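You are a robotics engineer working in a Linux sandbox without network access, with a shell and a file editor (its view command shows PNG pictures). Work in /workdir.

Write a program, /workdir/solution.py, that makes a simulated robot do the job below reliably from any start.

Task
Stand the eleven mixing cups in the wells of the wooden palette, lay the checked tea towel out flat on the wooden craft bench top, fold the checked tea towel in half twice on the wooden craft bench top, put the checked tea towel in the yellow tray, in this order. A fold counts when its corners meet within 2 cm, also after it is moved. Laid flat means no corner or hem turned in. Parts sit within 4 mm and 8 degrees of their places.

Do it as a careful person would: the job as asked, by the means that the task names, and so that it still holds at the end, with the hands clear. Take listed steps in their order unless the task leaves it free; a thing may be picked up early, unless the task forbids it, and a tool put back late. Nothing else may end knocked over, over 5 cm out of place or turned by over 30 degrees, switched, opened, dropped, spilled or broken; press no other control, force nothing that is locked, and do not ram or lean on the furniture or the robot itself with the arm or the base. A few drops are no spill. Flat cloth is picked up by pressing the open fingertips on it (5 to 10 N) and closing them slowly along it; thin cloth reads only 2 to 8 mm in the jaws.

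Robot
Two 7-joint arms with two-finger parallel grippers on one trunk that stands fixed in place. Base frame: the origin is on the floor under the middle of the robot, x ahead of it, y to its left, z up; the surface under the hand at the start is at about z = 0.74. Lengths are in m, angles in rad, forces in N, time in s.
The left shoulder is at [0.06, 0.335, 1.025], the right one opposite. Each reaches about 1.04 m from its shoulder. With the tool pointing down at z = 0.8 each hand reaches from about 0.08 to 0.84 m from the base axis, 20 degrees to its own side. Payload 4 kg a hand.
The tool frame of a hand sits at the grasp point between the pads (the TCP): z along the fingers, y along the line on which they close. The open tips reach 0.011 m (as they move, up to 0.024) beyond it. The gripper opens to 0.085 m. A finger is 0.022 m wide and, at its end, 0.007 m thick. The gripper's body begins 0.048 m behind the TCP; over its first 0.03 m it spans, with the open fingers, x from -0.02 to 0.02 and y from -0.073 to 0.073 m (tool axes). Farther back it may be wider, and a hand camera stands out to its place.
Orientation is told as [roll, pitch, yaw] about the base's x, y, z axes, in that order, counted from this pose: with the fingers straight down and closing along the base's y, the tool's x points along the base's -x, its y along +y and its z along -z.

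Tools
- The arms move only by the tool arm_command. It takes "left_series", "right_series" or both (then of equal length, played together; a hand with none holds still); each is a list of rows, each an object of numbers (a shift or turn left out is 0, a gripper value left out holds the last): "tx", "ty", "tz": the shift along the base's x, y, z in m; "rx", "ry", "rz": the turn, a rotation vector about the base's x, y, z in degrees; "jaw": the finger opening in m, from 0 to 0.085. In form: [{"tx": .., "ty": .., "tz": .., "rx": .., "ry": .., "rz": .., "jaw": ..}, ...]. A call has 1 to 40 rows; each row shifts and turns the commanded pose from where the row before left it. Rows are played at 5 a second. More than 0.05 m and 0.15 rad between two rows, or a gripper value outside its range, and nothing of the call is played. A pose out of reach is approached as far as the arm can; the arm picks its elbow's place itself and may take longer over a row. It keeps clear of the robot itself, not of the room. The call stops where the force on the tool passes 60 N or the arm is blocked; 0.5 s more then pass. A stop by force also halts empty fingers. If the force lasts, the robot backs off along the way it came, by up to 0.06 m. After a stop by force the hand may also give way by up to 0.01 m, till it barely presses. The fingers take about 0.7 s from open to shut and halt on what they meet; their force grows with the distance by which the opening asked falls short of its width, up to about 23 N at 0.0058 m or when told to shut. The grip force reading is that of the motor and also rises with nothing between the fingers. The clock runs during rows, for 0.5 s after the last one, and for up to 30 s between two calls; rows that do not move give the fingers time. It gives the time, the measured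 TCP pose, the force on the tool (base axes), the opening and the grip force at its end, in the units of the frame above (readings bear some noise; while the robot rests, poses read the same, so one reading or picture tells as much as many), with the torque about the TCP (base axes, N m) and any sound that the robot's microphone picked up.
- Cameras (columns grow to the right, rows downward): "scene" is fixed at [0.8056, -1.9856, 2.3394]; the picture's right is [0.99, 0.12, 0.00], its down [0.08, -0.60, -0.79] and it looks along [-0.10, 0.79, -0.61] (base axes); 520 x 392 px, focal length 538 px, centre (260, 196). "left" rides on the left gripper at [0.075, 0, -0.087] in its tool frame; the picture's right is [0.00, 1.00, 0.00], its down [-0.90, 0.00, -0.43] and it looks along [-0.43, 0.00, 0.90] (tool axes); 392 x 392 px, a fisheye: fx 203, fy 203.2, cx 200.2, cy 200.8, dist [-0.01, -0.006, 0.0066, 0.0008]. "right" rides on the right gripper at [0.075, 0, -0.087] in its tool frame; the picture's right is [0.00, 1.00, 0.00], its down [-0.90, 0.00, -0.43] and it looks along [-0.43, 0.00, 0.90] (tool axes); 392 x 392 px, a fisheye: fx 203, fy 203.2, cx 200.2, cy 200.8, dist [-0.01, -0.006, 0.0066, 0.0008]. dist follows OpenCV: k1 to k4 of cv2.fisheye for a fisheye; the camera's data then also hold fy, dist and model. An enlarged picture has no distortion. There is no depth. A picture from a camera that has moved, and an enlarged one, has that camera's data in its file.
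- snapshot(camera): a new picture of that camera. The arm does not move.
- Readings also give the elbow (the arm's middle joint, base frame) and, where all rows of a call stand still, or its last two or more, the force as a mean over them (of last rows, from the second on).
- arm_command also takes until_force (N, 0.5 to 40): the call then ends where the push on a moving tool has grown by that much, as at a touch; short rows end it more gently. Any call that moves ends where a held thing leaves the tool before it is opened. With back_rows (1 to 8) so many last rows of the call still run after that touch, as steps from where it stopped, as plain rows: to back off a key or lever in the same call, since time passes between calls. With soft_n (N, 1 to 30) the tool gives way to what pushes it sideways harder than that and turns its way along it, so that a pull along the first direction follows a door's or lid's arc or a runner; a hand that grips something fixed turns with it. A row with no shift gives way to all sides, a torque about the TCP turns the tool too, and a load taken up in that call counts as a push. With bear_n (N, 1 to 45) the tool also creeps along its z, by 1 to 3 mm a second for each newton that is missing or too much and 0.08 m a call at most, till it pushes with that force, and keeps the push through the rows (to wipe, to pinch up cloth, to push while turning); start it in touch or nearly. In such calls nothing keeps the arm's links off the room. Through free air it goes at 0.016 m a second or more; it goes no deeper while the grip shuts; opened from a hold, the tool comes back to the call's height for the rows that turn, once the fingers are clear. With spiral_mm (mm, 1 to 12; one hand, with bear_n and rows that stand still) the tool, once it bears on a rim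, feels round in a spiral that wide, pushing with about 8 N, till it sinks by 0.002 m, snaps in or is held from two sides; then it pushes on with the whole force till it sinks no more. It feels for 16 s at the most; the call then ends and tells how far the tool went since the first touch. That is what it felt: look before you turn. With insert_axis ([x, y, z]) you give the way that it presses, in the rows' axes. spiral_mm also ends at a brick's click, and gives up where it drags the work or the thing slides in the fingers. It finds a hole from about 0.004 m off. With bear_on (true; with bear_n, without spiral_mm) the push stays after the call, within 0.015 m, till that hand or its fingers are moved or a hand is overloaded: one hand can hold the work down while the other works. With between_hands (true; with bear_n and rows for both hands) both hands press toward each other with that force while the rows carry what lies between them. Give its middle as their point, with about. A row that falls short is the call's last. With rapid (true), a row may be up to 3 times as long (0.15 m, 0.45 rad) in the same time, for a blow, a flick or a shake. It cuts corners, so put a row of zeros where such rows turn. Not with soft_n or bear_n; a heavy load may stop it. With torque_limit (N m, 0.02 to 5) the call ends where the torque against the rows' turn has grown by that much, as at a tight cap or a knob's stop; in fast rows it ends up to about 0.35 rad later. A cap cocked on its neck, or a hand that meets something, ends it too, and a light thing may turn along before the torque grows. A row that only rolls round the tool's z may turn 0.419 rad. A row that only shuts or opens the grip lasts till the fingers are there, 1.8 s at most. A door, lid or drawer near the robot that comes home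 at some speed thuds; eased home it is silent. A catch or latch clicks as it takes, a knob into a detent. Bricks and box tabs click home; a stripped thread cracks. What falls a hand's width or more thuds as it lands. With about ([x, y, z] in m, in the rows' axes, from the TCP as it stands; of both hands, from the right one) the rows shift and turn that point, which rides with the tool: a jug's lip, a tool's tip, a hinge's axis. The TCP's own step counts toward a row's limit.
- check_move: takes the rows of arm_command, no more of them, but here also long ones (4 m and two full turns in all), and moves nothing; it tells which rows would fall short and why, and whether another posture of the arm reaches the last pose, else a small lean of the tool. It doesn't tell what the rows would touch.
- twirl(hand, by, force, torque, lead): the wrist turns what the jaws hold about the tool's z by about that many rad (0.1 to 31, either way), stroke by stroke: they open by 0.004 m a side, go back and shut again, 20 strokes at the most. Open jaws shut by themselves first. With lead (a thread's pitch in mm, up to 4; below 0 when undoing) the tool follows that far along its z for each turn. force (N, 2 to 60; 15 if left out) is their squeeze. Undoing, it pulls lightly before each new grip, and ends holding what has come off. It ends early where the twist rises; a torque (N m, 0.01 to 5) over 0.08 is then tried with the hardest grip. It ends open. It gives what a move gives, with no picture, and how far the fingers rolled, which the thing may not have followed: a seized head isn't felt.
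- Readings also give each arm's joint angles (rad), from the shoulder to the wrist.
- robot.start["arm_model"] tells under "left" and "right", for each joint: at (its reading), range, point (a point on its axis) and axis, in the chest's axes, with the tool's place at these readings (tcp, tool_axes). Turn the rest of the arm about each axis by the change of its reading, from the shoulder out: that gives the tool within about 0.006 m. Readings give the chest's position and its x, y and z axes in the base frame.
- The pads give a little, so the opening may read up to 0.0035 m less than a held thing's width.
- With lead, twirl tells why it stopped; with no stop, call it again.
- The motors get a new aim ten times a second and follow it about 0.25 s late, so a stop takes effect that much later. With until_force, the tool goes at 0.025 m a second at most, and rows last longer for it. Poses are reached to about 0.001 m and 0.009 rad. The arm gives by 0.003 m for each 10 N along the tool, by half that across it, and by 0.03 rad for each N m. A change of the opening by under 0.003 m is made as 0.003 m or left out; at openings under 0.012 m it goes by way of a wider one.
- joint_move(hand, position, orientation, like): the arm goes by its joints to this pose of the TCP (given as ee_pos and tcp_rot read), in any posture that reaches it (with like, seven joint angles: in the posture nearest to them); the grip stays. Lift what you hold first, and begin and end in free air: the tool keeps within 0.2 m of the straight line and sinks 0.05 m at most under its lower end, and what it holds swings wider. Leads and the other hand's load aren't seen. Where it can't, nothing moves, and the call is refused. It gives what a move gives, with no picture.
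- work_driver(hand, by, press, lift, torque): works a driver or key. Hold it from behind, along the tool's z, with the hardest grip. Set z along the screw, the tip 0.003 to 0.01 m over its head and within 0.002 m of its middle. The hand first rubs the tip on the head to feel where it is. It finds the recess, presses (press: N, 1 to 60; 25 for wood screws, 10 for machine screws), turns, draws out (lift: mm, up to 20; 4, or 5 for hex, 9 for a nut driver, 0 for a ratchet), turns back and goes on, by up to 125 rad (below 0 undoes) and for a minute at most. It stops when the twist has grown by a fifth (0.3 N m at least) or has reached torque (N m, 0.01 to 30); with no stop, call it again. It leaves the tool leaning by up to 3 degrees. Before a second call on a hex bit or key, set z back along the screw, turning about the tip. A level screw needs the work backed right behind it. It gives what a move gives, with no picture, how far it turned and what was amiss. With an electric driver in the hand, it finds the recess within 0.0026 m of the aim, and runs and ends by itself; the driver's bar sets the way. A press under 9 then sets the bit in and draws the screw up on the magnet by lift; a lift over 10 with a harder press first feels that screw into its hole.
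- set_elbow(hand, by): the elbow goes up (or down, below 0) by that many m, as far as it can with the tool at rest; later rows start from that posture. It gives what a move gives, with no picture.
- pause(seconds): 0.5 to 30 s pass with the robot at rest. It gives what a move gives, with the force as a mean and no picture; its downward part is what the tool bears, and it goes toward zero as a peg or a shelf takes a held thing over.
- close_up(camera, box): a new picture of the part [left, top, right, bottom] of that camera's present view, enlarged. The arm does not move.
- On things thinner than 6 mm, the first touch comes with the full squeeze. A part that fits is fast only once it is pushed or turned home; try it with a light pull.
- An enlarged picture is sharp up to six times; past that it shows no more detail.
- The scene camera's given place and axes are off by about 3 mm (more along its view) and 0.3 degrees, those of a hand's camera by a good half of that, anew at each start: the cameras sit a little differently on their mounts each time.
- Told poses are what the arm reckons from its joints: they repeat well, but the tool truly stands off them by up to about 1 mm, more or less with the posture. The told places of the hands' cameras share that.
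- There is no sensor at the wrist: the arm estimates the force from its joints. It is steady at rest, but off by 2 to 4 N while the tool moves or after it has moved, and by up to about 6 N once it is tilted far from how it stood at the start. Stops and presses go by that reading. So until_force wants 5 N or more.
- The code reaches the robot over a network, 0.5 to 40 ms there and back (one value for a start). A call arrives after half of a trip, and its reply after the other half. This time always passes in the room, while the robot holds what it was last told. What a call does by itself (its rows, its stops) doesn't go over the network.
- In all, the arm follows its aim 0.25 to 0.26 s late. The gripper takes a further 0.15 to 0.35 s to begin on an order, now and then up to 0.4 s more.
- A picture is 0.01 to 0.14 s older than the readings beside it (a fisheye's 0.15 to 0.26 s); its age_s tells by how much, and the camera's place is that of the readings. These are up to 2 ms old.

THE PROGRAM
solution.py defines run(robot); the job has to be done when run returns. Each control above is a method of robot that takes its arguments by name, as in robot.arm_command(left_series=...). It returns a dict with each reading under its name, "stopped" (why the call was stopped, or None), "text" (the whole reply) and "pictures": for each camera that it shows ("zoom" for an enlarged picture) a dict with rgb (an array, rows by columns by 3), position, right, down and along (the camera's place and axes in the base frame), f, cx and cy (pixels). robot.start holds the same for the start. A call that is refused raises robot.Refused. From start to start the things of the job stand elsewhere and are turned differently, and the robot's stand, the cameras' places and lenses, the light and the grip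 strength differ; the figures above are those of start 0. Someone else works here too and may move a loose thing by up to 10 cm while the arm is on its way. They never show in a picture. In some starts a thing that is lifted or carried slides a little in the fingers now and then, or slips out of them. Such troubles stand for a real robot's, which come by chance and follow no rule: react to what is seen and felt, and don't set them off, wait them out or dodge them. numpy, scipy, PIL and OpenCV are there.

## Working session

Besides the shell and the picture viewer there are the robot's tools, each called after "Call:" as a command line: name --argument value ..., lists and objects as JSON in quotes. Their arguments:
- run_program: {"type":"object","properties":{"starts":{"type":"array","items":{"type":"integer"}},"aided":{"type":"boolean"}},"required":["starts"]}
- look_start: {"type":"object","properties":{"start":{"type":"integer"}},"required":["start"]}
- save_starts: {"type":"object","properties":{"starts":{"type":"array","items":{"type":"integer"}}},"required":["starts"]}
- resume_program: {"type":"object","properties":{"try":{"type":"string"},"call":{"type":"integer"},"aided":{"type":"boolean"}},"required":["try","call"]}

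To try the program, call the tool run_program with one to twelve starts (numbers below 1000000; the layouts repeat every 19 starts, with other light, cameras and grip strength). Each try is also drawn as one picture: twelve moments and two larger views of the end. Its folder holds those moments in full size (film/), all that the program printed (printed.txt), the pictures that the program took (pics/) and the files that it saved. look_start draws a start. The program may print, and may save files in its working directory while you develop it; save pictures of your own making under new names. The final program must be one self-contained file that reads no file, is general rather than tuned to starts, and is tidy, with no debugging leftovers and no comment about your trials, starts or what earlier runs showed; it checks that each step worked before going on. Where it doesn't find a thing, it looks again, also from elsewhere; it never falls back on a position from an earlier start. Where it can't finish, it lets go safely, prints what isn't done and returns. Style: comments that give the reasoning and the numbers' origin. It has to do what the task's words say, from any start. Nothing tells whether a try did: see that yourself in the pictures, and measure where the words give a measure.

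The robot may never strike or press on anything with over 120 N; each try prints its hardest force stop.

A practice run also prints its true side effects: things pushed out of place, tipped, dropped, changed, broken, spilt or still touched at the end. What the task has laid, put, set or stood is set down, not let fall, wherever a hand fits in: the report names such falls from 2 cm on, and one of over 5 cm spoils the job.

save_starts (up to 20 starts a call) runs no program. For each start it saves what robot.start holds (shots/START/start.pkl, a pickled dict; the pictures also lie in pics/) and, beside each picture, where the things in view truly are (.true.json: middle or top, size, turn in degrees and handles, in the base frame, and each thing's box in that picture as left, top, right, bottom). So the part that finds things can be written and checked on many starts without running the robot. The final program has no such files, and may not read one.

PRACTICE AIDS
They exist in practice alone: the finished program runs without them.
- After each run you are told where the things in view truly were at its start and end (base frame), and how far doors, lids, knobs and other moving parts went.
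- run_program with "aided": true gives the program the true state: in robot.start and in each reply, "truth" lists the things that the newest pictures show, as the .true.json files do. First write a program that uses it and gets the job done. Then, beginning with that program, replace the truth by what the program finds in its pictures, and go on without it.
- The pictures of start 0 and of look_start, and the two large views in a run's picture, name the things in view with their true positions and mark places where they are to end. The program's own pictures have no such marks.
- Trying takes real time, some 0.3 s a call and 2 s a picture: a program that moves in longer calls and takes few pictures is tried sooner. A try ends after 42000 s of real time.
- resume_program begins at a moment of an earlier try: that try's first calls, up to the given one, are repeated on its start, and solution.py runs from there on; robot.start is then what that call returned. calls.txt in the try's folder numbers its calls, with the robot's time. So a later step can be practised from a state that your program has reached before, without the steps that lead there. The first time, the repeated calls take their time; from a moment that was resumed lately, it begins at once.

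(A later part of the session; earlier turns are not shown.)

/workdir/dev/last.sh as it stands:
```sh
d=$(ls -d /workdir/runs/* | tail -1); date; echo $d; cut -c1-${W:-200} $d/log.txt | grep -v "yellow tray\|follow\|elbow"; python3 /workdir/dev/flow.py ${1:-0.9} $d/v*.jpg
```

```bash
cd /workdir && sh dev/last.sh 0.8 | grep -v " look "
```

```text
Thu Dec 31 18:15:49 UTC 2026
/workdir/runs/025_start81
[2 0s 2r] FLIPPED left
[10 273s 56r]   TRUE  [[0.354, -0.137, 0.741], [0.356, -0.145, 0.741], [0.356, -0.146, 0.742], [0.354, -0.137, 0.749]] 0.26 0.76
[33 298s 145r]   TRUE  [[0.354, -0.137, 0.741], [0.356, -0.145, 0.741], [0.356, -0.146, 0.742], [0.354, -0.137, 0.749]] 0.26 0.76
[33 298s 145r] == carry
[34 298s 147r]   ridge [('left', array([0.5144, 0.0028]), -1, 0), ('right', array([0.3852, 0.0043]), 179, -10)]
[37 306s 170r]   TRUE in [[0.354, -0.138, 0.741], [0.356, -0.145, 0.741], [0.356, -0.146, 0.742], [0.354, -0.137, 0.749]] 0.26 0.769
[41 310s 235r] clamped [(0.0033, array([ 1.9, -4.3,  6.3])), (0.0035, array([ 0.2, -2.4,  5.4]))]
[41 310s 235r]   TRUE shut [[0.354, -0.151, 0.741], [0.357, -0.158, 0.741], [0.355, -0.157, 0.742], [0.353, -0.144, 0.749]] 0.25 0.768
[42 315s 318r]   tips [array([0.5137, 0.1813, 0.79  ]), array([0.3842, 0.1827, 0.7911])] [0.0033, 0.0029]
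[42 315s 318r]   TRUE carried [[0.352, 0.097, 0.767], [0.354, 0.096, 0.77], [0.351, 0.098, 0.77], [0.351, 0.106, 0.763]] 0.17 0.81
[44 317s 356r]   tips [array([0.5143, 0.2615, 0.759 ]), array([0.3849, 0.2628, 0.7606])] [0.0033, 0.0029]
[44 317s 356r]   TRUE carried [[0.351, 0.151, 0.745], [0.353, 0.15, 0.746], [0.35, 0.151, 0.747], [0.35, 0.165, 0.753]] 0.22 0.779
[55 328s 438r]   TRUE  [[0.351, 0.151, 0.745], [0.353, 0.15, 0.746], [0.35, 0.151, 0.747], [0.35, 0.165, 0.752]] 0.25 0.773
[55 328s 438r] in tray by -0.025
[55 328s 438r] RESULT [ 2.  3. 16.] share 0.249 body [-0. -2.] box [3. 2.]
[78 355s 514r]   TRUE  [[0.418, 0.151, 0.745], [0.42, 0.15, 0.746], [0.418, 0.151, 0.747], [0.414, 0.164, 0.752]] 0.26 0.772
[78 355s 514r] in tray by -0.0227
[78 355s 514r] RESULT [ 2.  2. 16.] share 0.25 body [ 0. -1.] box [3. 3.]
(316, 1636, 3)
```

View /workdir/view/m.jpg

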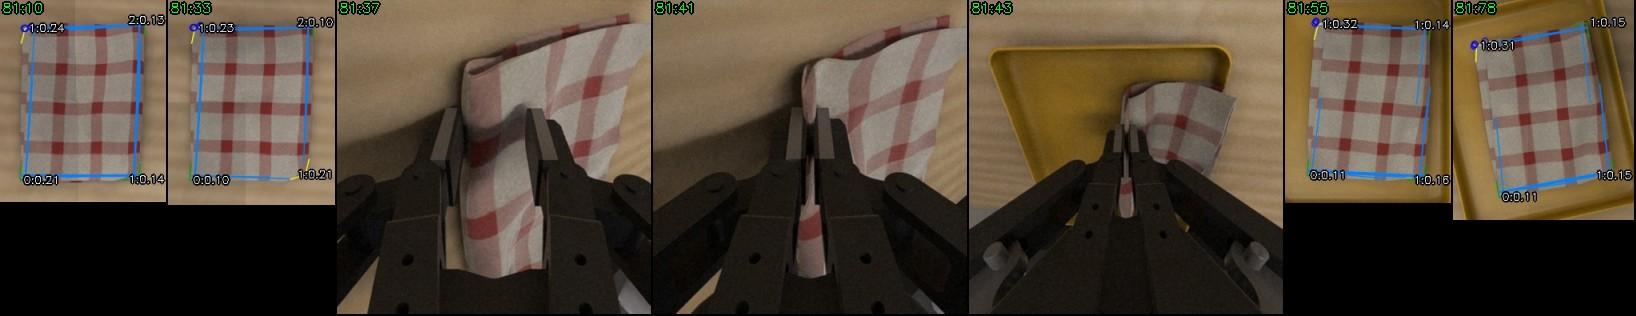

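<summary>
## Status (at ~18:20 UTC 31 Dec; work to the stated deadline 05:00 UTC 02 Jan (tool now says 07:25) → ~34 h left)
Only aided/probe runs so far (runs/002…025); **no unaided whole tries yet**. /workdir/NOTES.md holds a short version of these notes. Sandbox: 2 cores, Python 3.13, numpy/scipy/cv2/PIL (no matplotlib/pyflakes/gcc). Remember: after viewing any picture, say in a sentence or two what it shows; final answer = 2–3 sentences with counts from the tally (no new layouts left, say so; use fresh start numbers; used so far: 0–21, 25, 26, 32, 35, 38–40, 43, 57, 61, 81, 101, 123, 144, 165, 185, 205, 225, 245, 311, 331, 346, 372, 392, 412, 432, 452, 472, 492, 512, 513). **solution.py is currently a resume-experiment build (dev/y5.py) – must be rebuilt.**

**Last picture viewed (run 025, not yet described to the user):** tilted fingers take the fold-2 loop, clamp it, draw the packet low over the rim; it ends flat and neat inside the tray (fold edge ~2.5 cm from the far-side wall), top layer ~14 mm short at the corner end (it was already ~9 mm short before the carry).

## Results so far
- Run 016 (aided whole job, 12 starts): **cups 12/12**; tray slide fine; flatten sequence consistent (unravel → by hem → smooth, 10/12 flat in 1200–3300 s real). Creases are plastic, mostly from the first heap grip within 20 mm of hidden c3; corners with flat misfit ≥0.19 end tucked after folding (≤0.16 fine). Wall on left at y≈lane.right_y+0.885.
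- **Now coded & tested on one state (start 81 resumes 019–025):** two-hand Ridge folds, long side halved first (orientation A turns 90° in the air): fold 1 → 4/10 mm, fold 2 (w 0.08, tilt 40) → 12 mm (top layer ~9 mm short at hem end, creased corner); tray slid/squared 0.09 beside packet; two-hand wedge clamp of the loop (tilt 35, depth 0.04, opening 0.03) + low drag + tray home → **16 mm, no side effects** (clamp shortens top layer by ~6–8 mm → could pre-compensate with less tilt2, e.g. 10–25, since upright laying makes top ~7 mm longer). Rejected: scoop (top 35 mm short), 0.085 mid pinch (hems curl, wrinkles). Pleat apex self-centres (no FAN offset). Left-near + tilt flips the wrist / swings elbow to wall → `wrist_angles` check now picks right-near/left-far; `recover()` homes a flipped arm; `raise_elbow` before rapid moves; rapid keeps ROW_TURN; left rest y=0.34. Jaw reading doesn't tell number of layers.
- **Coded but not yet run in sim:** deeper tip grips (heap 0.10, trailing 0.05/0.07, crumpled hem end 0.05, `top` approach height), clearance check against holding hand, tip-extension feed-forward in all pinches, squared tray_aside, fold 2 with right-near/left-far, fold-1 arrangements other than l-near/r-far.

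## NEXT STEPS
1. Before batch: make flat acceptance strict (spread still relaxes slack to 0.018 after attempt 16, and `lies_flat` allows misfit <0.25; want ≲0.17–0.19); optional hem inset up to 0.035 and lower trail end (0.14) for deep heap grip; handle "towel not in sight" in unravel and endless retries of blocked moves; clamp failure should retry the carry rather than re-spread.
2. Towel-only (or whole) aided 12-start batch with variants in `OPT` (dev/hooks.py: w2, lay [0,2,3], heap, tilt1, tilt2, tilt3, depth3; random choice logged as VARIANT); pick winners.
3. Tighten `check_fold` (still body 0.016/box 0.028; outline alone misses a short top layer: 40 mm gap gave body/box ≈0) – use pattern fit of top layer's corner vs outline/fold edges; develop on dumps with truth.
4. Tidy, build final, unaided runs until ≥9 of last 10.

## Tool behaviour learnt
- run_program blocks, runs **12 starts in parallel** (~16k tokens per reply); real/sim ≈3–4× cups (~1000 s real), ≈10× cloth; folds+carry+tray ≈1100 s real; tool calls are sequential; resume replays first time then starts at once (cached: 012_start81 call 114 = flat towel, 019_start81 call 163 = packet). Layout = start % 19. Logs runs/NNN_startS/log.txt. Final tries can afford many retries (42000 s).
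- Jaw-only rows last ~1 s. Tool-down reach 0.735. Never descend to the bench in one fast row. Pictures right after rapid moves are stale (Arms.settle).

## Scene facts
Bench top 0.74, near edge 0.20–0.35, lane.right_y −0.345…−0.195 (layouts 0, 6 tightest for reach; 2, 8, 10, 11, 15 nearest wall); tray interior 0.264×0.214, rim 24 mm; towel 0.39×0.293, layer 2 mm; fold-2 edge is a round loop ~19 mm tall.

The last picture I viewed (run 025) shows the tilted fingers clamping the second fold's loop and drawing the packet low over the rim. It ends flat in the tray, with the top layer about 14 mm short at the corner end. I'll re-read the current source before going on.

```bash
cd /workdir; ls; wc -l src/*; cat src/p0*; cat src/p1*
```

```text
dev
pics
runs
shots
solution.py
src
start0
view
   72 src/p0_head.py
  239 src/p1_arms.py
  158 src/p2_views.py
  139 src/p3_bench.py
  186 src/p4_cups_seen.py
  249 src/p5_cups_job.py
  205 src/p6_towel_seen.py
  365 src/p7_towel_hands.py
  282 src/p8_towel_job.py
   84 src/p9_run.py
 1979 total
"""Stand eleven mixing cups in a palette, then spread, fold and put away a tea towel.

Everything is found with the two hand cameras: the scene camera stands somewhere else at
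each start and may see next to nothing. Their pictures are projected onto level planes of
known height, which gives metric top views without any depth.

Lengths are in m, forces in N and angles in degrees, unless a comment says otherwise.
"""
import itertools
from dataclasses import dataclass, replace
from functools import cached_property

import cv2
import numpy as np
from scipy import ndimage
from scipy.optimize import least_squares, minimize
from scipy.spatial.transform import Rotation

HANDS = ("left", "right")
SIDE = {"left": 1, "right": -1}
OTHER = {"left": "right", "right": "left"}
UP = np.array([0.0, 0.0, 1.0])
BENCH_Z = 0.74  # from the robot's data sheet


class Trouble(Exception):
    """A step did not go as planned; the caller may look again and retry."""


class Slipped(Trouble):
    """What a hand held has left its fingers."""


def report(trouble):
    print(f"Trying again, because {trouble}.")
    log('TROUBLE', trouble)  # DEV


def unit(vector):
    vector = np.asarray(vector, float)
    return vector / max(np.linalg.norm(vector), 1e-12)


def direction(angle):
    """The level unit vector at this angle from the base's x."""
    return np.array([np.cos(np.radians(angle)), np.sin(np.radians(angle))])


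def bearing(vector):
    return float(np.degrees(np.arctan2(vector[1], vector[0])))


def wrap(angle, about=0.0, period=360.0):
    """The equivalent of an angle that lies nearest to `about`."""
    return about + (angle - about + period / 2) % period - period / 2


def cross(a, b):
    return a[0] * b[1] - a[1] * b[0]


def at_height(xy, z):
    xy = np.asarray(xy, float)[..., :2]
    return np.concatenate([xy, np.full(xy.shape[:-1] + (1,), z)], axis=-1)


def climb(score, start, steps):
    """The parameters near `start` at which a score is highest; `steps` are the first strides."""
    simplex = np.vstack([np.zeros(len(steps)), np.eye(len(steps))])
    best = minimize(lambda x: -score(start + x * steps), simplex[0], method="Nelder-Mead",
                    options={"initial_simplex": simplex, "xatol": 0.03, "fatol": 1.0})
    return start + best.x * steps
# ----------------------------------------------------------------------------------------
# Arms
#
# A pose is [x, y, z, heading, lean about x, lean about y] of the TCP. With no lean the
# fingers point down, the camera sits towards the heading and the jaws close across it.
# The heading is never wrapped, so a path cannot wind the wrist the wrong way round.
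# ----------------------------------------------------------------------------------------

SHOULDER = {hand: np.array([0.06, 0.335 * SIDE[hand], 1.025]) for hand in HANDS}
UPPER_ARM, FOREARM, WRIST_TO_TCP = 0.421, 0.314, 0.310  # between the arm model's joints
WRIST_SPANS = 0.265, 0.722  # shoulder to wrist; the elbow's range allows 0.244 to 0.735
FINGER_WIDTH, FINGER_THICKNESS, JAW_MAX = 0.022, 0.007, 0.085
CAMERA_IN_TOOL = np.array([0.075, 0.0, -0.087])
ROW_KEYS = ("tx", "ty", "tz", "rx", "ry", "rz")
ROW_SHIFT, ROW_TURN, CALL_ROWS = 0.04, 8.3, 40  # inside arm_command's limits


def tip_length(opening):
    """How far the fingertips reach beyond the TCP: they swing on an arc, fitted to the
    data sheet's 0.024 m when shut and 0.011 m when open."""
    return 0.024 - 0.055 + np.sqrt(0.055 ** 2 - (opening / 2 - 0.007) ** 2)


SHUT_TIP = (0.0, 0.0, tip_length(0.0))


def tool_axes(pose):
    lean = Rotation.from_rotvec([pose[4], pose[5], 0.0], degrees=True)
    turn = Rotation.from_euler("z", pose[3], degrees=True)
    return (lean * turn).as_matrix() @ np.diag([1.0, -1.0, -1.0])


def tool_pose(point, heading, lean=0.0, towards=None, offset=(0.0, 0.0, 0.0)):
    """The pose that puts `offset` (tool frame) at `point`, with the fingers swung by `lean`
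    from straight down towards a bearing (by default the heading)."""
    x, y = lean * direction(heading if towards is None else towards)
    pose = np.array([0.0, 0.0, 0.0, heading, y, -x])
    pose[:3] = np.asarray(point, float) - tool_axes(pose) @ np.asarray(offset, float)
    return pose


def pose_of(position, axes, near_heading):
    """The pose that has these tool axes."""
    up = -axes[:, 2]
    lean = unit([-up[1], up[0], 0.0]) * np.arccos(np.clip(up[2], -1.0, 1.0))
    heading = bearing(Rotation.from_rotvec(-lean).apply(axes[:, 0]))
    return np.array([*position, wrap(heading, near_heading), *np.degrees(lean[:2])])


def shifted(pose, x=0.0, y=0.0, z=0.0):
    return pose + np.array([x, y, z, 0.0, 0.0, 0.0])


def azimuth(hand, point):
    """The heading at which the last joint is in the middle of its range."""
    return bearing(np.asarray(point)[:2] - SHOULDER[hand][:2])


def wrist_offset(hand, pose):
    return pose[:3] - WRIST_TO_TCP * tool_axes(pose)[:, 2] - SHOULDER[hand]


def elbow_offset(wrist):
    """Where the elbow is when it points upward; both as seen from the shoulder."""
    span, along = np.linalg.norm(wrist), unit(wrist)
    cosine = min((UPPER_ARM ** 2 + span ** 2 - FOREARM ** 2) / (2 * UPPER_ARM * span), 1.0)
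    return UPPER_ARM * (cosine * along + np.sqrt(1 - cosine ** 2) * unit(UP - along[2] * along))


def wrist_angles(hand, pose):
    """With the elbow up: how far the wrist is bent, and how far its last joint is turned."""
    wrist = wrist_offset(hand, pose)
    x, y, z = unit(wrist - elbow_offset(wrist)) @ tool_axes(pose)
    return bearing((z, np.hypot(x, y))), wrap(bearing((x, y)), pose[3] - azimuth(hand, pose))


def in_reach(hand, pose):
    """Whether elbow and wrist stay short of their ends; the wrist's is at 117 degrees."""
    span = np.linalg.norm(wrist_offset(hand, pose))
    return WRIST_SPANS[0] < span < WRIST_SPANS[1] and wrist_angles(hand, pose)[0] < 109


def clearance(poses):
    """The gap between the two arms, whose own guard lets the cameras touch. Each arm is a
    chain of balls of 0.045 m radius; the one for the camera reaches 0.095 m from the axis."""
    balls = []
    for hand, pose in poses.items():
        wrist = wrist_offset(hand, pose)
        palm, camera = pose[:3] + [[0.0, 0.0, -0.05], [0.05, 0.0, -0.1]] @ tool_axes(pose).T
        joints = [palm, SHOULDER[hand] + wrist, SHOULDER[hand] + elbow_offset(wrist), SHOULDER[hand]]
        balls.append(np.vstack([camera, *(np.linspace(a, b, 12) for a, b in zip(joints, joints[1:]))]))
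    return np.linalg.norm(balls[0][:, None] - balls[1], axis=-1).min() - 2 * 0.045


def drawn_in(hand, pose):
    """The nearest pose that the elbow's range allows: the straight way between two poses in
    reach may leave it."""
    wrist = wrist_offset(hand, pose)
    return shifted(pose, *(unit(wrist) * np.clip(np.linalg.norm(wrist), *WRIST_SPANS) - wrist))


def reaching_pose(hand, point, heading, offset):
    """A pose in free air, leaning away from the shoulder no more than the reach demands."""
    for lean in sorted(range(-40, 65, 5), key=abs):
        pose = tool_pose(point, heading, lean, azimuth(hand, point), offset)
        if in_reach(hand, pose):
            return pose
    raise Trouble(f"the {hand} hand cannot reach {np.round(point, 2)}")


class Arms:
    """Absolute moves on top of arm_command's relative rows."""

    def __init__(self, robot):
        self.robot = robot
        self.readings = robot.start
        self.aim = {}      # the commanded pose, which the robot does not tell
        self.samples = {}  # how many readings that estimate rests on
        self.still = True
        if "t" not in self.readings: self.readings = robot.pause(seconds=0.5)  # DEV
        for hand in HANDS:
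            self.resync(hand, 0.0)

    def call(self, control, **arguments):
        try:
            reply = getattr(self.robot, control)(**arguments)
        except self.robot.Refused as refusal:
            raise Trouble(f"{control} was refused: {refusal}") from refusal
        if "t" in reply:
            self.readings, self.still = reply, control == "pause"
        dev_call(control, arguments, reply)  # DEV
        return reply

    def opening(self, hand):
        return self.readings[f"{hand}_gripper_width"]

    def force(self, hand):
        return np.array(self.readings[f"{hand}_wrist_force"])

    def pose(self, hand, near_heading=None):
        """The measured pose."""
        told = Rotation.from_euler("xyz", self.readings[f"{hand}_tcp_rot"]).as_matrix()
        return pose_of(self.readings[f"{hand}_ee_pos"], told @ np.diag([-1.0, 1.0, -1.0]),
                       self.aim[hand][3] if near_heading is None else near_heading)

    def resync(self, hand, near_heading=None):
        self.aim[hand] = self.pose(hand, near_heading)
        self.samples[hand] = 0

    def rows(self, paths, shift, turn):
        """Rows through the hands' waypoints, in step, and the pose that each row aims at."""
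        aims = {hand: [self.aim[hand]] for hand in paths}
        for waypoints in zip(*(np.atleast_2d(path) for path in paths.values())):
            legs = [goal - aims[hand][-1] for hand, goal in zip(paths, waypoints)]
            need = max(max(np.linalg.norm(leg[:3]) / shift,
                           (abs(leg[3]) + np.linalg.norm(leg[4:])) / turn) for leg in legs)
            for hand, goal in zip(paths, waypoints):
                poses = np.linspace(aims[hand][-1], goal, int(need) + 2)[1:]
                aims[hand].extend(drawn_in(hand, pose) for pose in poses)
        rows = {hand: [] for hand in paths}
        for hand, poses in aims.items():
            for a, b in zip(poses, poses[1:]):
                swing = Rotation.from_matrix(tool_axes(b) @ tool_axes(a).T)
                values = [*(b - a)[:3], *swing.as_rotvec(degrees=True)]
                rows[hand].append(dict(zip(ROW_KEYS, map(float, values))))
        return rows, aims

    def can_move(self, paths):
        rows, _ = self.rows(paths, 0.3, 45.0)
        reply = self.call("check_move", **{f"{hand}_series": rows[hand] for hand in paths})
        return not any("would fall short" in key for key in reply)

    def move(self, paths, jaw=None, step=ROW_SHIFT, rapid=False, **options):
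        """Take each hand through its waypoints. Returns False if until_force ended the
        move, and raises Trouble if anything else kept a hand from arriving."""
        # Rapid rows turn no faster than others, since that would swing the elbow out.
        rows, aims = self.rows(paths, 2.5 * step if rapid else step, ROW_TURN)
        if rapid:
            options["rapid"] = True
            for hand in paths:
                self.raise_elbow(hand)
        for hand in paths:
            width = jaw.get(hand) if isinstance(jaw, dict) else jaw
            if width is not None:
                rows[hand][0]["jaw"] = float(width)
        for first in range(0, len(next(iter(rows.values()))), CALL_ROWS):
            part = {f"{hand}_series": rows[hand][first:first + CALL_ROWS] for hand in paths}
            reply = self.call("arm_command", **part, **options)
            why = reply["stopped"] or next((f"{key}: {reply[key]}" for key in reply
                                            if "out of reach" in key), None)
            if why:
                for hand in paths:
                    passed = np.array(aims[hand][first:first + CALL_ROWS + 1])[:, 3]
                    self.resync(hand, (passed.min() + passed.max()) / 2)
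                if "as much as was asked" in why:
                    return False
                raise (Slipped if "left the tool" in why else Trouble)(why)
        for hand in paths:
            if "bear_n" in options:  # the tool has crept off the path
                self.samples[hand] = 0
            # Readings scatter by 1 mm about the commanded pose, so they are averaged.
            goal = aims[hand][-1]
            self.samples[hand] = min(self.samples[hand] + 1, 6)
            self.aim[hand] = goal + (self.pose(hand, goal[3]) - goal) / self.samples[hand]
        return True

    def raise_elbow(self, hand):
        """The elbow drifts as the arm picks its own posture, and a wall may stand 0.2 m beside it."""
        upright = SHOULDER[hand] + elbow_offset(wrist_offset(hand, self.pose(hand)))
        if np.linalg.norm(self.readings[f"{hand}_elbow"] - upright) > 0.08:
            log('  elbow', hand, self.readings[f"{hand}_elbow"] - upright)  # DEV
            self.call("set_elbow", hand=hand, by=0.1)

    def shift(self, hands, x=0.0, y=0.0, z=0.0, **options):
        return self.move({hand: shifted(self.aim[hand], x, y, z) for hand in hands}, **options)

    def set_jaws(self, hands, *widths, **options):
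        """One standing row for each of the widths."""
        rows = [{"jaw": float(width)} for width in widths]
        reply = self.call("arm_command", **{f"{hand}_series": rows for hand in hands}, **options)
        if options or reply["stopped"]:
            for hand in hands:
                self.resync(hand)

    def settle(self):
        """Pictures are 0.25 s old, and that long before a move ends the hand is still under way."""
        if not self.still:
            self.call("pause", seconds=0.7)

    def is_flipped(self, hand):
        """Whether the wrist has bent through straight, which turns its range round."""
        return np.cos(self.readings[f"{hand}_joint angles"][4]) < -0.5

    def go_home(self, hand):
        """Into a known posture, elbow up and every rolling joint near the middle of its
        range: the arms may start with the wrist wound almost to either of its ends."""
        self.call("joint_move", hand=hand, position=[0.42, 0.335 * SIDE[hand], 1.08],
                  orientation=[0.0, 0.0, np.pi], like=[0.0, 0.2, 0.0, 1.6, 0.0, 1.3, 0.0])
        self.resync(hand, 0.0)
```

```bash
cd /workdir; cat src/p7*
```

```text
# ----------------------------------------------------------------------------------------
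# Handling the towel
# ----------------------------------------------------------------------------------------

PINCH_FORCE = 9       # the upper end of the 5 to 10 N that flat cloth wants
PLEAT_OPENING = 0.04  # a narrower pinch raises too little cloth, a wider one bunches it
CORNER_INSET = 0.017  # half a finger's width, and 6 mm to spare
LEAST_SPAN = 0.21     # at 0.185 m the two cameras touch
LEAST_CLEARANCE = 0.015
HEM_FLAP = 0.049      # from the hem to the inner finger; the outer one is just on the cloth


@dataclass
class Lane:
    """The free strip of bench between the board and the tray."""
    edge_x: float
    right_y: float
    tray: Rectangle

    @property
    def left_y(self):
        return self.tray.corners[:, 1].min()

    @property
    def middle(self):
        return np.array([self.place(TOWEL_LENGTH)[0], (self.right_y + self.left_y) / 2])

    def place(self, depth):
        """Where the flat towel's centre belongs if it measures `depth` along x: clear of the
        bench's edge and the robot, within reach of upright hands, and next to the board."""
        spare = (TOWEL_LENGTH - depth) / 4
        return np.array([max(self.edge_x + 0.025, 0.36) + spare + depth / 2,
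                         self.right_y + 0.04 + TOWEL_LENGTH / 2])

    def has_room(self, point):
        """Whether a finger can come down here, on the bench or in the tray."""
        in_lane = self.right_y + 0.01 < point[1] < self.left_y + 0.1 and point[0] > self.edge_x + 0.008
        from_tray = self.tray.outside(point)
        return from_tray < -0.018 or (in_lane and from_tray > 0.015)


@dataclass
class Grip:
    """Where a hand pinches up a pleat."""
    hand: str
    point: np.ndarray
    along: np.ndarray   # the pleat's direction; the cloth hangs straight if it faces the other hand
    inward: np.ndarray  # from the hem into the cloth; zero where there is no hem to go by
    opening: float
    flap: float = 0.0   # the cloth between the hem and the inner finger
    heading: float = None  # if the hand is to keep it; else it turns to face the other hand
    lean: int = 0       # towards the heading, as far as the reach allows
    top: float = 0.0    # how high the cloth may be piled there
    travel: tuple = (0.0, 0.0)  # how far it is to slide, for which it needs reach too

    @classmethod
    def on_hem(cls, hand, hem_point, along, cloth_point, opening, flap):
        """One finger behind the other as seen from the hem."""
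        inward = np.sign(cross(along, cloth_point - hem_point)) * direction(bearing(along) + 90)
        return cls(hand, hem_point + (flap - opening / 2) * inward, along, inward, opening, flap)

    @classmethod
    def on_tip(cls, hand, tip, inward, depth):
        """Crosswise, this far in from a tip, which takes hold of any number of layers. It also
        creases them for good, and a corner creased within 2 cm of its point never lies flat."""
        return cls(hand, tip.point + depth * inward, inward, np.zeros(2), 0.055, top=0.1 * depth)

    @classmethod
    def on_corner(cls, hand, corner):
        if not corner.real:
            return cls.on_tip(hand, corner, corner.inward, 0.05)
        along, across = corner.hems
        return cls.on_hem(hand, corner.point + CORNER_INSET * along, along, corner.point + across,
                          PLEAT_OPENING, HEM_FLAP)

    def fingers(self):
        """Where the two open tips come down."""
        out = (self.opening + FINGER_THICKNESS) / 2 * direction(bearing(self.along) + 90)
        return self.point + [out, -out]

    def headings(self):
        """The heading for pinching, and the one that turns the pleat to the other hand. The
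        camera goes on the inner side unless the wrist's range of 175 degrees forbids it."""
        if self.heading is not None:
            return self.heading, self.heading
        for flip in (0, 180):
            facing = (flip - 90) * SIDE[self.hand]
            heading = wrap(bearing(self.along) + flip, facing)
            if abs(heading - azimuth(self.hand, self.point)) < 155:
                break
        return heading, facing

    def pose(self, height):
        """With the open tips this high over the bench. Both tips must press alike, so the hand
        may lean only about the line on which they close."""
        heading = self.headings()[0]
        for lean in sorted(range(-30, 35, 5), key=lambda lean: abs(lean - self.lean)):
            z = BENCH_Z + height + FINGER_WIDTH / 2 * abs(direction(lean)[1])
            pose = tool_pose(at_height(self.point, z), heading, lean, offset=(0, 0, tip_length(self.opening)))
            if in_reach(self.hand, pose) and in_reach(self.hand, shifted(pose, *self.travel)):
                return pose
        raise Trouble(f"the {self.hand} hand cannot pinch at {np.round(self.point, 2)}")


class Ridge:
    """A pleat right across the towel, which both hands move as one piece and lay along a way."""

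    def __init__(self, grips, way):
        self.grips, self.way = grips, way
        self.middle = (grips[0].point + grips[1].point) / 2
        # It turns square to the way; in doubt so that the left hand comes to the left.
        angle = wrap(bearing(grips[0].point - grips[1].point), 90)
        self.turn = wrap(bearing(way) + 90, 90 + 0.7 * (angle - 90), 180) - angle

    def pose(self, grip, middle, height, tilt=0.0, turned=1.0):
        """At a station: the middle between the fingertips, their height, how far the crest is
        tilted forwards, and how much of the turn is made."""
        turn = Rotation.from_euler("z", turned * self.turn, degrees=True)
        roll = Rotation.from_rotvec(tilt * np.cross(UP, at_height(self.way, 0)), degrees=True)
        axes = (roll * turn).as_matrix() @ tool_axes(tool_pose(np.zeros(3), grip.heading, grip.lean))
        corner = FINGER_WIDTH / 2 * abs(axes[2, 0])
        tip = at_height(middle, BENCH_Z + height + corner) + turn.apply(at_height(grip.point - self.middle, 0))
        return pose_of(tip - axes @ SHUT_TIP, axes, grip.heading + turned * self.turn)

    def paths(self, stations):
        return {grip.hand: [self.pose(grip, *station) for station in stations] for grip in self.grips}

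    def can_follow(self, stations):
        """The last joint ends at 175 degrees, and it must spin where the wrist is nearly straight."""
        for station in stations:
            poses = {grip.hand: self.pose(grip, *station) for grip in self.grips}
            bends, twists = np.transpose([wrist_angles(hand, pose) for hand, pose in poses.items()])
            if bends.min() < 10 or np.abs(twists).max() > 155 or clearance(poses) < LEAST_CLEARANCE \
                    or not all(in_reach(hand, pose) for hand, pose in poses.items()):
                return False
        return True


class ClothHands:
    """What the hands can do with the towel."""

    def __init__(self, eyes, lane):
        self.eyes, self.arms, self.lane = eyes, eyes.arms, lane
        self.held = {}
        self.track = lane.middle[1]  # the y between the hands while they hold the towel spread

    def rest(self, hand):
        self.arms.move({hand: resting_pose(hand, -90 * SIDE[hand])}, rapid=True)

    def look(self, spot=None, height=0.43, z=CLOTH_Z):
        """A sharp top view of the whole towel, which is searched for if it is not at the spot.
        The right camera is the calibrated one, but only the left one gets over the tray."""
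        lane = self.lane
        search = [lane.middle, lane.tray.centre, lane.middle - [0, 0.3], lane.middle + [0.2, 0]]
        spot = search.pop(0) if spot is None else spot
        for centred in (False, True):
            view = None
            while view is None:
                hand = "left" if spot[1] > lane.left_y - 0.05 else "right"
                hand = OTHER[hand] if hand in self.held else hand
                poses = {hand: viewing_pose(hand, spot, height, -90 * SIDE[hand])}
                if not self.held:
                    poses[OTHER[hand]] = resting_pose(OTHER[hand], 90 * SIDE[hand])
                self.arms.move(poses, jaw=JAW_MAX, rapid=True)
                pictures = [self.eyes.snapshot(hand)]
                try:
                    view = TowelView(pictures, (lane.edge_x - 0.02, spot[1] - 0.4),
                                     (1.0, spot[1] + 0.4), lane.edge_x)
                except Trouble:
                    if self.held or not search:
                        raise
                    spot = search.pop(0)
            low, high = view.edge.min(axis=0) - 0.025, view.edge.max(axis=0) + 0.025
            if self.held or centred or not view.cut_off.any():
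                break
            spot = (low + high + view.edge[view.cut_off].mean(axis=0)) / 3
        pictures += self.eyes.tiles(hand, low, high, z)
        view = TowelView(pictures, low, high, lane.edge_x, z)
        dev_towel(view, pictures, lane)  # DEV
        return view

    def can_pinch(self, grips, onward=None):
        """Whether the hands can take these grips, and go on along paths."""
        try:
            paths = {grip.hand: [grip.pose(0.09), grip.pose(0.0)] for grip in grips}
        except Trouble:
            return False
        poses = {hand: self.arms.aim[hand] for hand in self.held}
        poses.update({hand: path[-1] for hand, path in paths.items()})
        if len(poses) == 2 and clearance(poses) < LEAST_CLEARANCE:
            return False
        for hand, path in (onward or {}).items():
            paths[hand] += path
        fingers = np.vstack([grip.fingers() for grip in grips])
        return all(map(self.lane.has_room, fingers)) and self.arms.can_move(paths)

    def approach(self, grips):
        self.arms.move({grip.hand: grip.pose(0.09) for grip in grips}, rapid=True,
                       jaw={grip.hand: grip.opening for grip in grips})
        self.arms.move({grip.hand: [grip.pose(grip.top + height) for height in (0.025, 0.012, 0.005)]
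                        for grip in grips})

    def slide(self, grips, *shifts):
        """Press the open tips on the cloth and slide it: it clings to them better than to the
        bench. Each of the shifts holds one vector for each grip, counted from its start."""
        self.approach(grips)
        hands = [grip.hand for grip in grips]
        self.arms.set_jaws(hands, *[grips[0].opening] * 3, bear_n=6)
        self.arms.move({hand: [shifted(self.arms.aim[hand], *shift) for shift in path]
                        for hand, *path in zip(hands, *shifts)}, step=0.015, bear_n=6)
        log('slid', [self.arms.force(h) for h in hands])  # DEV
        self.arms.shift(hands, z=0.08)

    def pinch(self, grips):
        """Press the open tips on the cloth and shut them slowly. The hand moves inward as
        they shut, so that the inner finger stands still and pins the towel where it lies."""
        arms = self.arms
        self.approach(grips)
        steps = round(max(grip.opening for grip in grips) / 0.005)
        pressing = 6 + round(max(grip.top for grip in grips) / 0.003)  # it creeps 3 mm a row
        series = {}
        for grip in grips:
            widths = np.linspace(grip.opening, 0, steps + 1)
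            # Wide jaws lengthen faster than the hand gives way, so it draws back by most of that.
            # And a row without any shift would wait a second for the fingers.
            back = np.maximum(0.7 * np.diff(tip_length(widths)) - 0.0002, 0) - 0.0001
            shifts = at_height(grip.inward, 0) * grip.opening / 2 / steps \
                - np.outer(back, tool_axes(arms.aim[grip.hand])[:, 2])
            closing = [dict(zip(ROW_KEYS, shift), jaw=width)
                       for width, shift in zip(widths[1:].tolist(), shifts.tolist())]
            series[f"{grip.hand}_series"] = [{"jaw": grip.opening}] * pressing + closing + [{"jaw": 0}] * 3
        arms.call("arm_command", **series, bear_n=PINCH_FORCE)
        for grip in grips:
            arms.resync(grip.hand)
            self.held[grip.hand] = grip
        log('pinched', [(g.hand, g.point, arms.opening(g.hand), arms.force(g.hand), arms.aim[g.hand][2]) for g in grips])  # DEV
        self.check_hold(0.0013)
        arms.shift([grip.hand for grip in grips], z=0.02, step=0.011)
        log('  lifted', [arms.opening(g.hand) for g in grips])  # DEV
        self.check_hold(0.0013)

    def check_hold(self, least=0.0005):
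        """A full pleat keeps the jaws 1.5 mm or more apart; empty, they read 0."""
        for hand in self.held:
            if self.arms.opening(hand) < least:
                raise Slipped(f"the {hand} hand holds no cloth")

    def let_go(self, hands):
        hands = list(hands)
        self.arms.set_jaws(hands, 0.055)
        for hand in hands:
            self.held.pop(hand, None)
        self.arms.shift(hands, z=0.08, step=0.025)

    def holding_pose(self, hand, xy, height):
        return reaching_pose(hand, at_height(xy, BENCH_Z + height), self.held[hand].headings()[1], SHUT_TIP)

    def side_by_side(self, span, *stations):
        """Paths of both hands, a span apart, through stations given as (x, height)."""
        return {hand: [self.holding_pose(hand, (x, self.track + SIDE[hand] * span / 2), height)
                       for x, height in stations] for hand in HANDS}

    def plan_ridge(self, ends, opening, way, stations):
        """How to hold a ridge at its two ends: with the hands as upright as they can be if they
        are to take it through the stations without touching each other."""
        for leans in sorted(itertools.product(range(0, 40, 10), repeat=2), key=np.linalg.norm):
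            for order, flips in itertools.product((1, -1), itertools.product((1, -1), repeat=2)):
                grips = []
                for hand, point, lean, flip in zip(HANDS, ends[::order], leans, flips):
                    along = flip * unit(np.mean(ends, axis=0) - point)
                    heading = wrap(bearing(along), azimuth(hand, point))
                    grips.append(Grip(hand, point, along, np.zeros(2), opening, heading=heading, lean=flip * lean))
                ridge = Ridge(grips, way)
                if ridge.can_follow([(ridge.middle, 0, 0, 0), *stations]) \
                        and self.can_pinch(grips, ridge.paths(stations)):
                    log('  ridge', [(g.hand, g.point, round(g.heading), g.lean) for g in grips])  # DEV
                    return ridge
        raise Trouble("the two hands find no room on the towel")

    def clamp(self, ridge, stations):
        """Take a fold by its faces. The stations lead from above it down to the bench in front
        of it, on till it lies between the fingers, and on while they shut."""
        arms, opening = self.arms, ridge.grips[0].opening
        arms.move(ridge.paths(stations[:1]), jaw=opening, rapid=True)
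        arms.move(ridge.paths(stations[1:-2]), step=0.008)
        hand_shot(arms, 'left', 'in', (110, 150, 290, 330)); log_towel('in')  # DEV
        for station, width in zip(stations[-2:], (0.6 * opening, 0.2 * opening)):
            arms.move(ridge.paths([station]), jaw=width)
        arms.set_jaws(HANDS, 0, 0)
        self.held = {grip.hand: grip for grip in ridge.grips}
        hand_shot(arms, 'left', 'shut', (110, 150, 290, 330)); log('clamped', [(arms.opening(h), arms.force(h)) for h in HANDS]); log_towel('shut')  # DEV
        self.check_hold(0.0013)

    def carry(self, ridge, stations):
        self.arms.move(ridge.paths(stations), step=0.02)
        log('  tips', [self.tip(h) for h in self.held], [self.arms.opening(h) for h in self.held]); log_towel('carried')  # DEV
        self.check_hold()

    def leave(self, ridge):
        """Open the jaws a little and draw them off forwards, so that the ridge tips over that way."""
        self.arms.set_jaws(HANDS, 0.03)
        self.held.clear()
        self.arms.move({hand: [shifted(self.arms.aim[hand], *ahead * ridge.way, up)
                               for ahead, up in ((0.04, 0.025), (0.06, 0.09))] for hand in HANDS}, step=0.015)

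    def tip(self, hand):
        pose = self.arms.pose(hand)
        return pose[:3] + tool_axes(pose) @ SHUT_TIP

    def span(self):
        return np.linalg.norm(self.tip("left") - self.tip("right"))

    def trail(self, hand):
        """Let the towel hang from one hand, so that a corner is lowest, and draw it across the
        lane on a shallow slope: friction rolls that corner out flat. Returns the way drawn."""
        side, y = SIDE[hand], self.lane.middle[1]
        start = np.array([0.74, y - 0.13 * side])
        end = np.array([max(self.lane.edge_x + 0.03, 0.33), y + 0.22 * side])
        clear = TOWEL_DIAGONAL + 0.03
        self.arms.move({hand: [self.holding_pose(hand, self.lane.middle, 0.3),
                               self.holding_pose(hand, start, clear)]})
        log_towel('hang')  # DEV
        self.arms.move({hand: [self.holding_pose(hand, start, clear - 0.06),
                               self.holding_pose(hand, (start + end) / 2, 0.31),
                               self.holding_pose(hand, end, 0.18)]}, step=0.035)
        self.check_hold()
        return start, end

    def hang(self, way, span):
        """Lift the towel clear with both hands, at the place from which it will be laid. The
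        hands swing into line about their middle, so that they keep their distance."""
        middle = self.lane.middle[0]
        top = (middle - 0.24 if way > 0 else middle + 0.27, TOWEL_LENGTH)
        paths = self.side_by_side(span, (middle, 0.25), top)
        halfway = {hand: (self.arms.aim[hand] + paths[hand][0]) / 2 for hand in HANDS}
        apart = (halfway["left"] - halfway["right"])[:3]
        for hand in HANDS:
            paths[hand].insert(0, shifted(halfway[hand], *SIDE[hand] * (span * unit(apart) - apart) / 2))
        self.arms.move(paths)
        self.check_hold()

    def stretch(self, way):
        """Hang the towel and draw it taut; returns a span at which it is just slack again."""
        self.hang(way, max(self.span() - 0.015, LEAST_SPAN))
        more = (TOWEL_DIAGONAL - self.span()) / 2
        self.arms.move({hand: self.holding_pose(hand, self.tip(hand)[:2] + [0, SIDE[hand] * more], TOWEL_LENGTH)
                        for hand in HANDS}, step=0.005, until_force=6)
        log('  stretched', self.span(), self.arms.force('left'), self.arms.force('right')); log_towel()  # DEV
        self.check_hold()
        return max(self.span() - 0.012, LEAST_SPAN)

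    def lay(self, way, span, depth, end):
        """Lay down the towel, which hangs `depth` low, while the hands move to x = `end`: away
        from the robot (way 1) or towards it (way -1)."""
        start = self.tip("left")[0]
        var = dev_choice('lay')  # DEV
        last = [(end - way * 0.03, 0.025), (end, 0.009)] if var == 0 else [(end + way * 0.02, 0.028), (end + way * 0.01, 0.012), (end - way * 0.008, 0.004)]
        self.arms.move(self.side_by_side(span, (start, depth - 0.02), *last), step=0.03)
        log_towel('laid')  # DEV
        self.check_hold()
        if var == 3:
            rows = [{"tz": -0.0001}] * 4 + [{"jaw": w, "tx": way * 0.004} for w in (0.012, 0.02, 0.028, 0.036, 0.044, 0.052)] + [{"tx": way * 0.004}] * 2
            self.arms.call("arm_command", left_series=rows, right_series=rows, bear_n=5)
            for hand in HANDS: self.arms.resync(hand)
        self.let_go(HANDS)
```

```bash
cd /workdir; cat src/p8*
```

```text
# ----------------------------------------------------------------------------------------
# Spreading and folding
# ----------------------------------------------------------------------------------------

SMOOTHING = 0.07  # rolls out a hem that is tucked under by half of that
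FOLD_DRAG = 0.10  # how much further the hands go than the hanging halves are long
PACKET_SIZE = (TOWEL_LENGTH / 2, TOWEL_WIDTH / 2)


def lies_flat(view, slack=0.01):
    """Whether all of the towel shows, each corner has its pattern and each hem its full length."""
    if view.share < 0.97:
        return False
    points = np.array([corner.point for corner in view.outer_corners])
    sides = np.sort(np.linalg.norm(np.roll(points, -1, axis=0) - points, axis=1))
    short = np.max(np.repeat([TOWEL_WIDTH, TOWEL_LENGTH], 2) - sides)
    log('sides', view.share, sides, [round(corner.misfit, 2) for corner in view.outer_corners])  # DEV
    return short < slack and max(corner.misfit for corner in view.outer_corners) < 25 * slack


def first_in_reach(hands, options):
    """The first set of grips that the hands can take."""
    return next(filter(hands.can_pinch, options), None)


def hem_grips(hem):
    """The ways to take a hem's ends with the arms uncrossed. For a hem that runs away from the
    robot, the arm on its side of the lane has the most room at the near end."""
    chord, middle = hem.ends[0].point - hem.ends[1].point, hem.ends[0].point + hem.ends[1].point
    order = 1 if chord[1] - 0.3 * np.sign(middle[1]) * chord[0] > 0 else -1
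    for left, right in (hem.ends[::order], hem.ends[::-order]):
        grips = [Grip.on_corner("left", left), Grip.on_corner("right", right)]
        apart = grips[0].point - grips[1].point
        if apart[1] > -0.3 * hem.length and np.linalg.norm(apart) > LEAST_SPAN - 0.005:
            yield grips


def lay_by_hem(hands, hem, grips):
    """Hung by one hem, the towel falls open, and it is then drawn on to the side on which it
    lay. All of it comes to lie flat but for the hem in the hands."""
    left, right = grips
    way = 1 if cross(left.point - right.point, left.inward + right.inward) > 0 else -1
    span = max(np.linalg.norm(left.point - right.point) - 0.004, LEAST_SPAN)
    # Where the hands hold only a part of the hem, the rest needs room beyond its second end.
    rest_side = np.sign((hem.ends[1].point - hem.ends[0].point) @ (left.point - right.point))
    hands.track = hands.lane.place(TOWEL_WIDTH)[1] - rest_side * hem.flat * (TOWEL_LENGTH - hem.length) / 3
    log('== by hem', round(span,3), way, [(g.opening, g.flap) for g in grips])  # DEV
    hands.pinch(grips)
    if left.flap and right.flap:
        hands.hang(way, span)
    else:  # a crumpled end may hide any length of hem
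        span = hands.stretch(way)
    depth = TOWEL_WIDTH if span > TOWEL_WIDTH - 0.02 else TOWEL_LENGTH
    beyond = depth / 2 + SMOOTHING - max(left.flap, right.flap)
    hands.lay(way, span, depth, hands.lane.place(depth)[0] + way * beyond)


def smooth(hands, view, flat):
    """Slide a nearly flat towel by the hem that lies best, so that the opposite one trails and
    rolls out; unlike a pinch, this leaves no crease. Returns whether it could be done."""
    if view.share < 0.62:
        return False
    for hem in view.hems:
        if not hem.flat or abs(hem.ends[0].hems[0][1]) < 0.9:
            continue
        breadth, depth = (TOWEL_LENGTH, TOWEL_WIDTH)[::1 if hem.length > 6.2 * CHECK else -1]
        along, across = hem.ends[0].hems
        square = np.array([[0, np.sign(along[1])], [np.sign(across[0]), 0]])
        goal = hands.lane.place(depth) - np.array([breadth, depth]) / 2 @ square
        if hem.length < breadth - 0.01:  # it must be laid again, which is easiest where it is
            goal[1] = hem.ends[0].point[1]
        pull = (hem.ends[0].point - goal) @ square[1]
        if flat and pull < 0:
            continue
        if not flat:
            goal -= max(SMOOTHING - 0.01 - pull, 0) * square[1]
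        along = unit(hem.ends[1].point - hem.ends[0].point)
        turn = np.transpose([along, unit(across - across @ along * along)]) @ square
        grips = first_in_reach(hands, (
            [replace(grip, travel=goal + (grip.point - hem.ends[0].point) @ turn - grip.point)
             for grip in grips] for grips in hem_grips(hem)))
        if grips and goal[0] > hands.lane.edge_x:
            log('== smooth', round(hem.length/CHECK,1), goal - hem.ends[0].point)  # DEV
            shifts = np.array([grip.travel for grip in grips])
            hands.slide(grips, shifts / 2 - 0.025 * square[0], shifts)
            return True
    return False


def take_tip(hands, options):
    grips = first_in_reach(hands, ([grip] for grip in options))
    if not grips:
        raise Trouble("no tip of the towel is within reach")
    if not hands.held:
        hands.rest(OTHER[grips[0].hand])
    hands.pinch(grips)


def take_heap(hands, view, skip):
    """By the tip that most likely is a corner, or after a failure by the next best."""
    def jut(corner):
        return np.linalg.norm(corner.point - view.centre) - 0.15 * corner.misfit

    log('== unravel')  # DEV
    # A heap hides its corners up to 6 cm in from its tips.
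    options = [Grip.on_tip(hand, tip, unit(view.centre - tip.point), 0.05 if tip.real else dev_choice('heap'))
               for tip in sorted(view.corners, key=jut, reverse=True)
               for hand in (HANDS if tip.point[1] > view.centre[1] else HANDS[::-1])]
    take_tip(hands, options[2 * skip:] + options)


def unravel(hands):
    """Make the towel in one hand show a hem. Its lowest point is a corner, and stretched
    between the hand and that corner it drops two more corners, with their hems."""
    (first,) = hands.held
    start, end = hands.trail(first)
    trailing = hands.look(start + 0.35 * (end - start), 0.33).corners
    trailing.sort(key=lambda corner: corner.point @ unit(end - start) - 0.05 * corner.real)
    take_tip(hands, [Grip.on_tip(OTHER[first], tip, tip.inward, 0.05 if tip.real else 0.07)
                     for tip in trailing[:2]])
    hands.track = hands.lane.middle[1]
    hands.lay(1, hands.stretch(1), TOWEL_WIDTH, hands.lane.middle[0] + 0.13)


def recover(hands, keep):
    """After a failed step, free the hands; with `keep`, one that has a good hold keeps it."""
    for hand in sorted(hands.held, key=hands.arms.opening):
        if hands.arms.opening(hand) < 0.0013 or len(hands.held) == 2:
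            hands.let_go([hand])
    for hand in list(hands.held):
        hanging = hands.tip(hand)[2] > BENCH_Z + 0.05
        if hanging:
            hands.rest(OTHER[hand])
        if hanging and not keep:  # stretched out, it offers a corner at its trailing end
            middle = hands.lane.middle
            hands.arms.move({hand: [hands.holding_pose(hand, middle - [0.15, 0], 0.4),
                                    hands.holding_pose(hand, middle + [0.18, 0], 0.03)]})
        if not (hanging and keep):
            hands.let_go([hand])
    for hand in HANDS:
        if hands.arms.is_flipped(hand) and not hands.held:
            log('FLIPPED', hand)  # DEV
            hands.arms.go_home(hand)


def spread(hands):
    """Get the towel flat and into its place, and return the view of it."""
    misses = slides = 0
    for attempt in range(45):
        try:
            recover(hands, keep=misses == 1)
            if not hands.held:
                view = hands.look()
                # The very tip of a corner may keep a crease that no laying takes out.
                flat = lies_flat(view, 0.01 if attempt < 16 else 0.018)
                if flat:
                    depth = sum(view.box.size) - view.box.leftward[1]
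                    if np.linalg.norm(view.centre - hands.lane.place(depth)) < 0.03 or slides > 2:
                        return view
                else: dev_budget()  # DEV
                slides += 1
                if (flat or slides <= 1 + (view.share > 0.97)) and smooth(hands, view, flat):
                    continue
                slides = 0
                for hem in view.hems[misses % 3:]:
                    grips = first_in_reach(hands, hem_grips(hem))
                    if grips:
                        lay_by_hem(hands, hem, grips)
                        break
                else:
                    take_heap(hands, view, misses % 3)
            if hands.held:
                misses += 1
                unravel(hands)
            misses = 0
        except Trouble as trouble:
            report(trouble)
            misses += 1
    raise Trouble("the towel does not lie flat")


def fold(hands, ends, opening, half, end, way, tilt):
    """Lift the towel by its centre line, so that its halves hang against each other, and lay
    them down together, with the hands going along a way to `end`. No hem is touched, and the
    pinched ridge becomes the fold."""
    line, hanging = np.mean(ends, axis=0), half - 0.4 * opening
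    start = end - (hanging + FOLD_DRAG) * way
    lifting = [(line + (0.15 + 0.85 * share) * (start - line), hanging + 0.035, share * tilt, share)
               for share in np.linspace(0, 1, 5)]
    # The way sets out shallow, so that the hems are brushed backwards as they touch and do not buckle.
    laying = [(point, height, tilt) for point, height in (
        (start + 0.02 * way, hanging + 0.006), (start + 0.08 * way, hanging - 0.025),
        (end - 0.05 * way, 0.03), (end - 0.03 * way, 0.018), (end, 0.018))]
    ridge = hands.plan_ridge(ends, opening, way, lifting + laying)
    hands.pinch(ridge.grips)
    hands.carry(ridge, lifting)
    scene_shot(hands.arms, at_height(start, BENCH_Z + half / 2), 0.18); hand_shot(hands.arms, 'right', 'held', (70, 60, 330, 320))  # DEV
    hands.carry(ridge, laying)
    hand_shot(hands.arms, 'right', 'laid', (70, 60, 330, 320))  # DEV
    hands.leave(ridge)
    return end - (hanging - half / 2) * way


def check_fold(view, size):
    """Folded evenly, the towel fills a rectangle of this size. Layers that miss each other by
    2 cm make it 1 cm larger if they lie in line, and widen the box round it if they lie askew."""
    spread_out = np.sqrt(12 * np.linalg.eigvalsh(np.cov(view.xy[view.cloth].T)))  # a rectangle's sides
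    body, box = spread_out - sorted(size), np.sort(view.box.size) - sorted(size)
    dev_gap(view, body, box)  # DEV
    if np.abs(body).max() > 0.016 or box.max() > 0.028:
        raise Trouble("the corners of a fold do not meet")


def centre_line(view, inset):
    """Two points between the middles of the long sides, this far in from each."""
    corners = view.outer_corners
    first = int(np.linalg.norm(corners[1].point - corners[2].point) > np.mean(view.box.size))
    ends = np.array([view.hem_middle(corners[i], corners[(i + 1) % 4]) for i in (first, first + 2)])
    return ends + inset * np.outer([1, -1], unit(ends[1] - ends[0]))


def fold_once(hands, view):
    """Across its length, so that the strip is wide enough for two hands again. It comes to lie
    from left to right, close before the robot, where both arms reach all of it."""
    lane = hands.lane
    end = np.array([max(lane.edge_x + 0.02, 0.35) + TOWEL_LENGTH / 2 - 0.012,
                    max(lane.right_y + 0.035 + TOWEL_WIDTH / 2, -0.04)])
    log('== fold 1', view.box.angle)  # DEV
    middle = fold(hands, centre_line(view, 0.04), PLEAT_OPENING, TOWEL_LENGTH / 2, end, direction(0), dev_choice('tilt1'))
    view = hands.look(middle, 0.35, CLOTH_Z + LAYER)
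    check_fold(view, (TOWEL_WIDTH, TOWEL_LENGTH / 2))
    return view


def fold_again(hands, view):
    """Towards the tray. It takes a wide pinch to get hold of the lower layer too."""
    near_right, _, _, near_left = view.outer_corners
    across = direction(bearing(view.box.leftward[0]) - 90)
    ends = view.hem_middle(near_right, near_left) + np.outer([0.03, TOWEL_LENGTH / 2 - 0.035], across)
    end = np.array([ends[:, 0].mean(), max(hands.lane.right_y + 0.21, -0.08)])
    log('== fold 2', ends.mean(axis=0) - view.box.centre)  # DEV
    middle = fold(hands, ends, dev_choice('w2'), TOWEL_WIDTH / 2, end, direction(90), dev_choice('tilt2'))
    view = hands.look(middle, 0.3, CLOTH_Z + 3 * LAYER)
    check_fold(view, PACKET_SIZE)
    return view


def put_in_tray(hands, view):
    """Take the folded towel by its last fold and draw it low over the rim of the tray, which
    stands next to it: if it hung, its inner layers could slide out. That fold is a loop 2 cm
    high, and tilted fingers get under it and over it, where a pinch would shift the layers."""
    way, extent = view.box.leftward
    edge, tilt, opening = view.box.centre + extent / 2 * way, dev_choice('tilt3'), 0.03
    log('== carry')  # DEV
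    cosine, sine = direction(tilt)

    def wedge(depth, width, height=0.0):
        """The station with the upper fingertips this far in from the edge, the lower ones on the bench."""
        return edge - (depth - width / 2 * cosine) * way, height + (FINGER_THICKNESS + width / 2) * sine, tilt

    depth = dev_choice('depth3')
    taking = [wedge(0.012, opening, 0.06), wedge(0.012, opening),
              *(wedge(depth, share * opening) for share in (1.0, 0.65, 0.3))]
    end = hands.lane.tray.centre + (PACKET_SIZE[1] / 2 - 0.02) * way
    # Upright hands slacken the upper layers, which then ride on the lowest one.
    drawing = [(taking[-1][0], 0.016, 0), (edge, 0.05, 0), (end - 0.08 * way, 0.05, -5),
               (end - 0.02 * way, 0.03, -15), (end, 0.019, -15)]
    ends = edge + (PACKET_SIZE[0] / 2 - 0.033) * np.outer([1, -1], direction(bearing(way) - 90))
    ridge = hands.plan_ridge(ends, opening, way, taking + drawing)
    hands.clamp(ridge, taking)
    hands.carry(ridge, drawing[:3]); hand_shot(hands.arms, 'left', 'over', (70, 100, 330, 360)); drawing = drawing[3:]  # DEV
    hands.carry(ridge, drawing)
    hands.leave(ridge)


def check_in_tray(hands):
    tray = hands.lane.tray
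    view = hands.look(tray.centre, 0.3, TRAY_FLOOR_Z + 4 * LAYER)
    log('in tray by', tray.outside(view.edge).max())  # DEV
    check_fold(view, PACKET_SIZE)
    if tray.outside(view.edge).max() > 0:
        raise Trouble("the towel hangs out of the tray")
```

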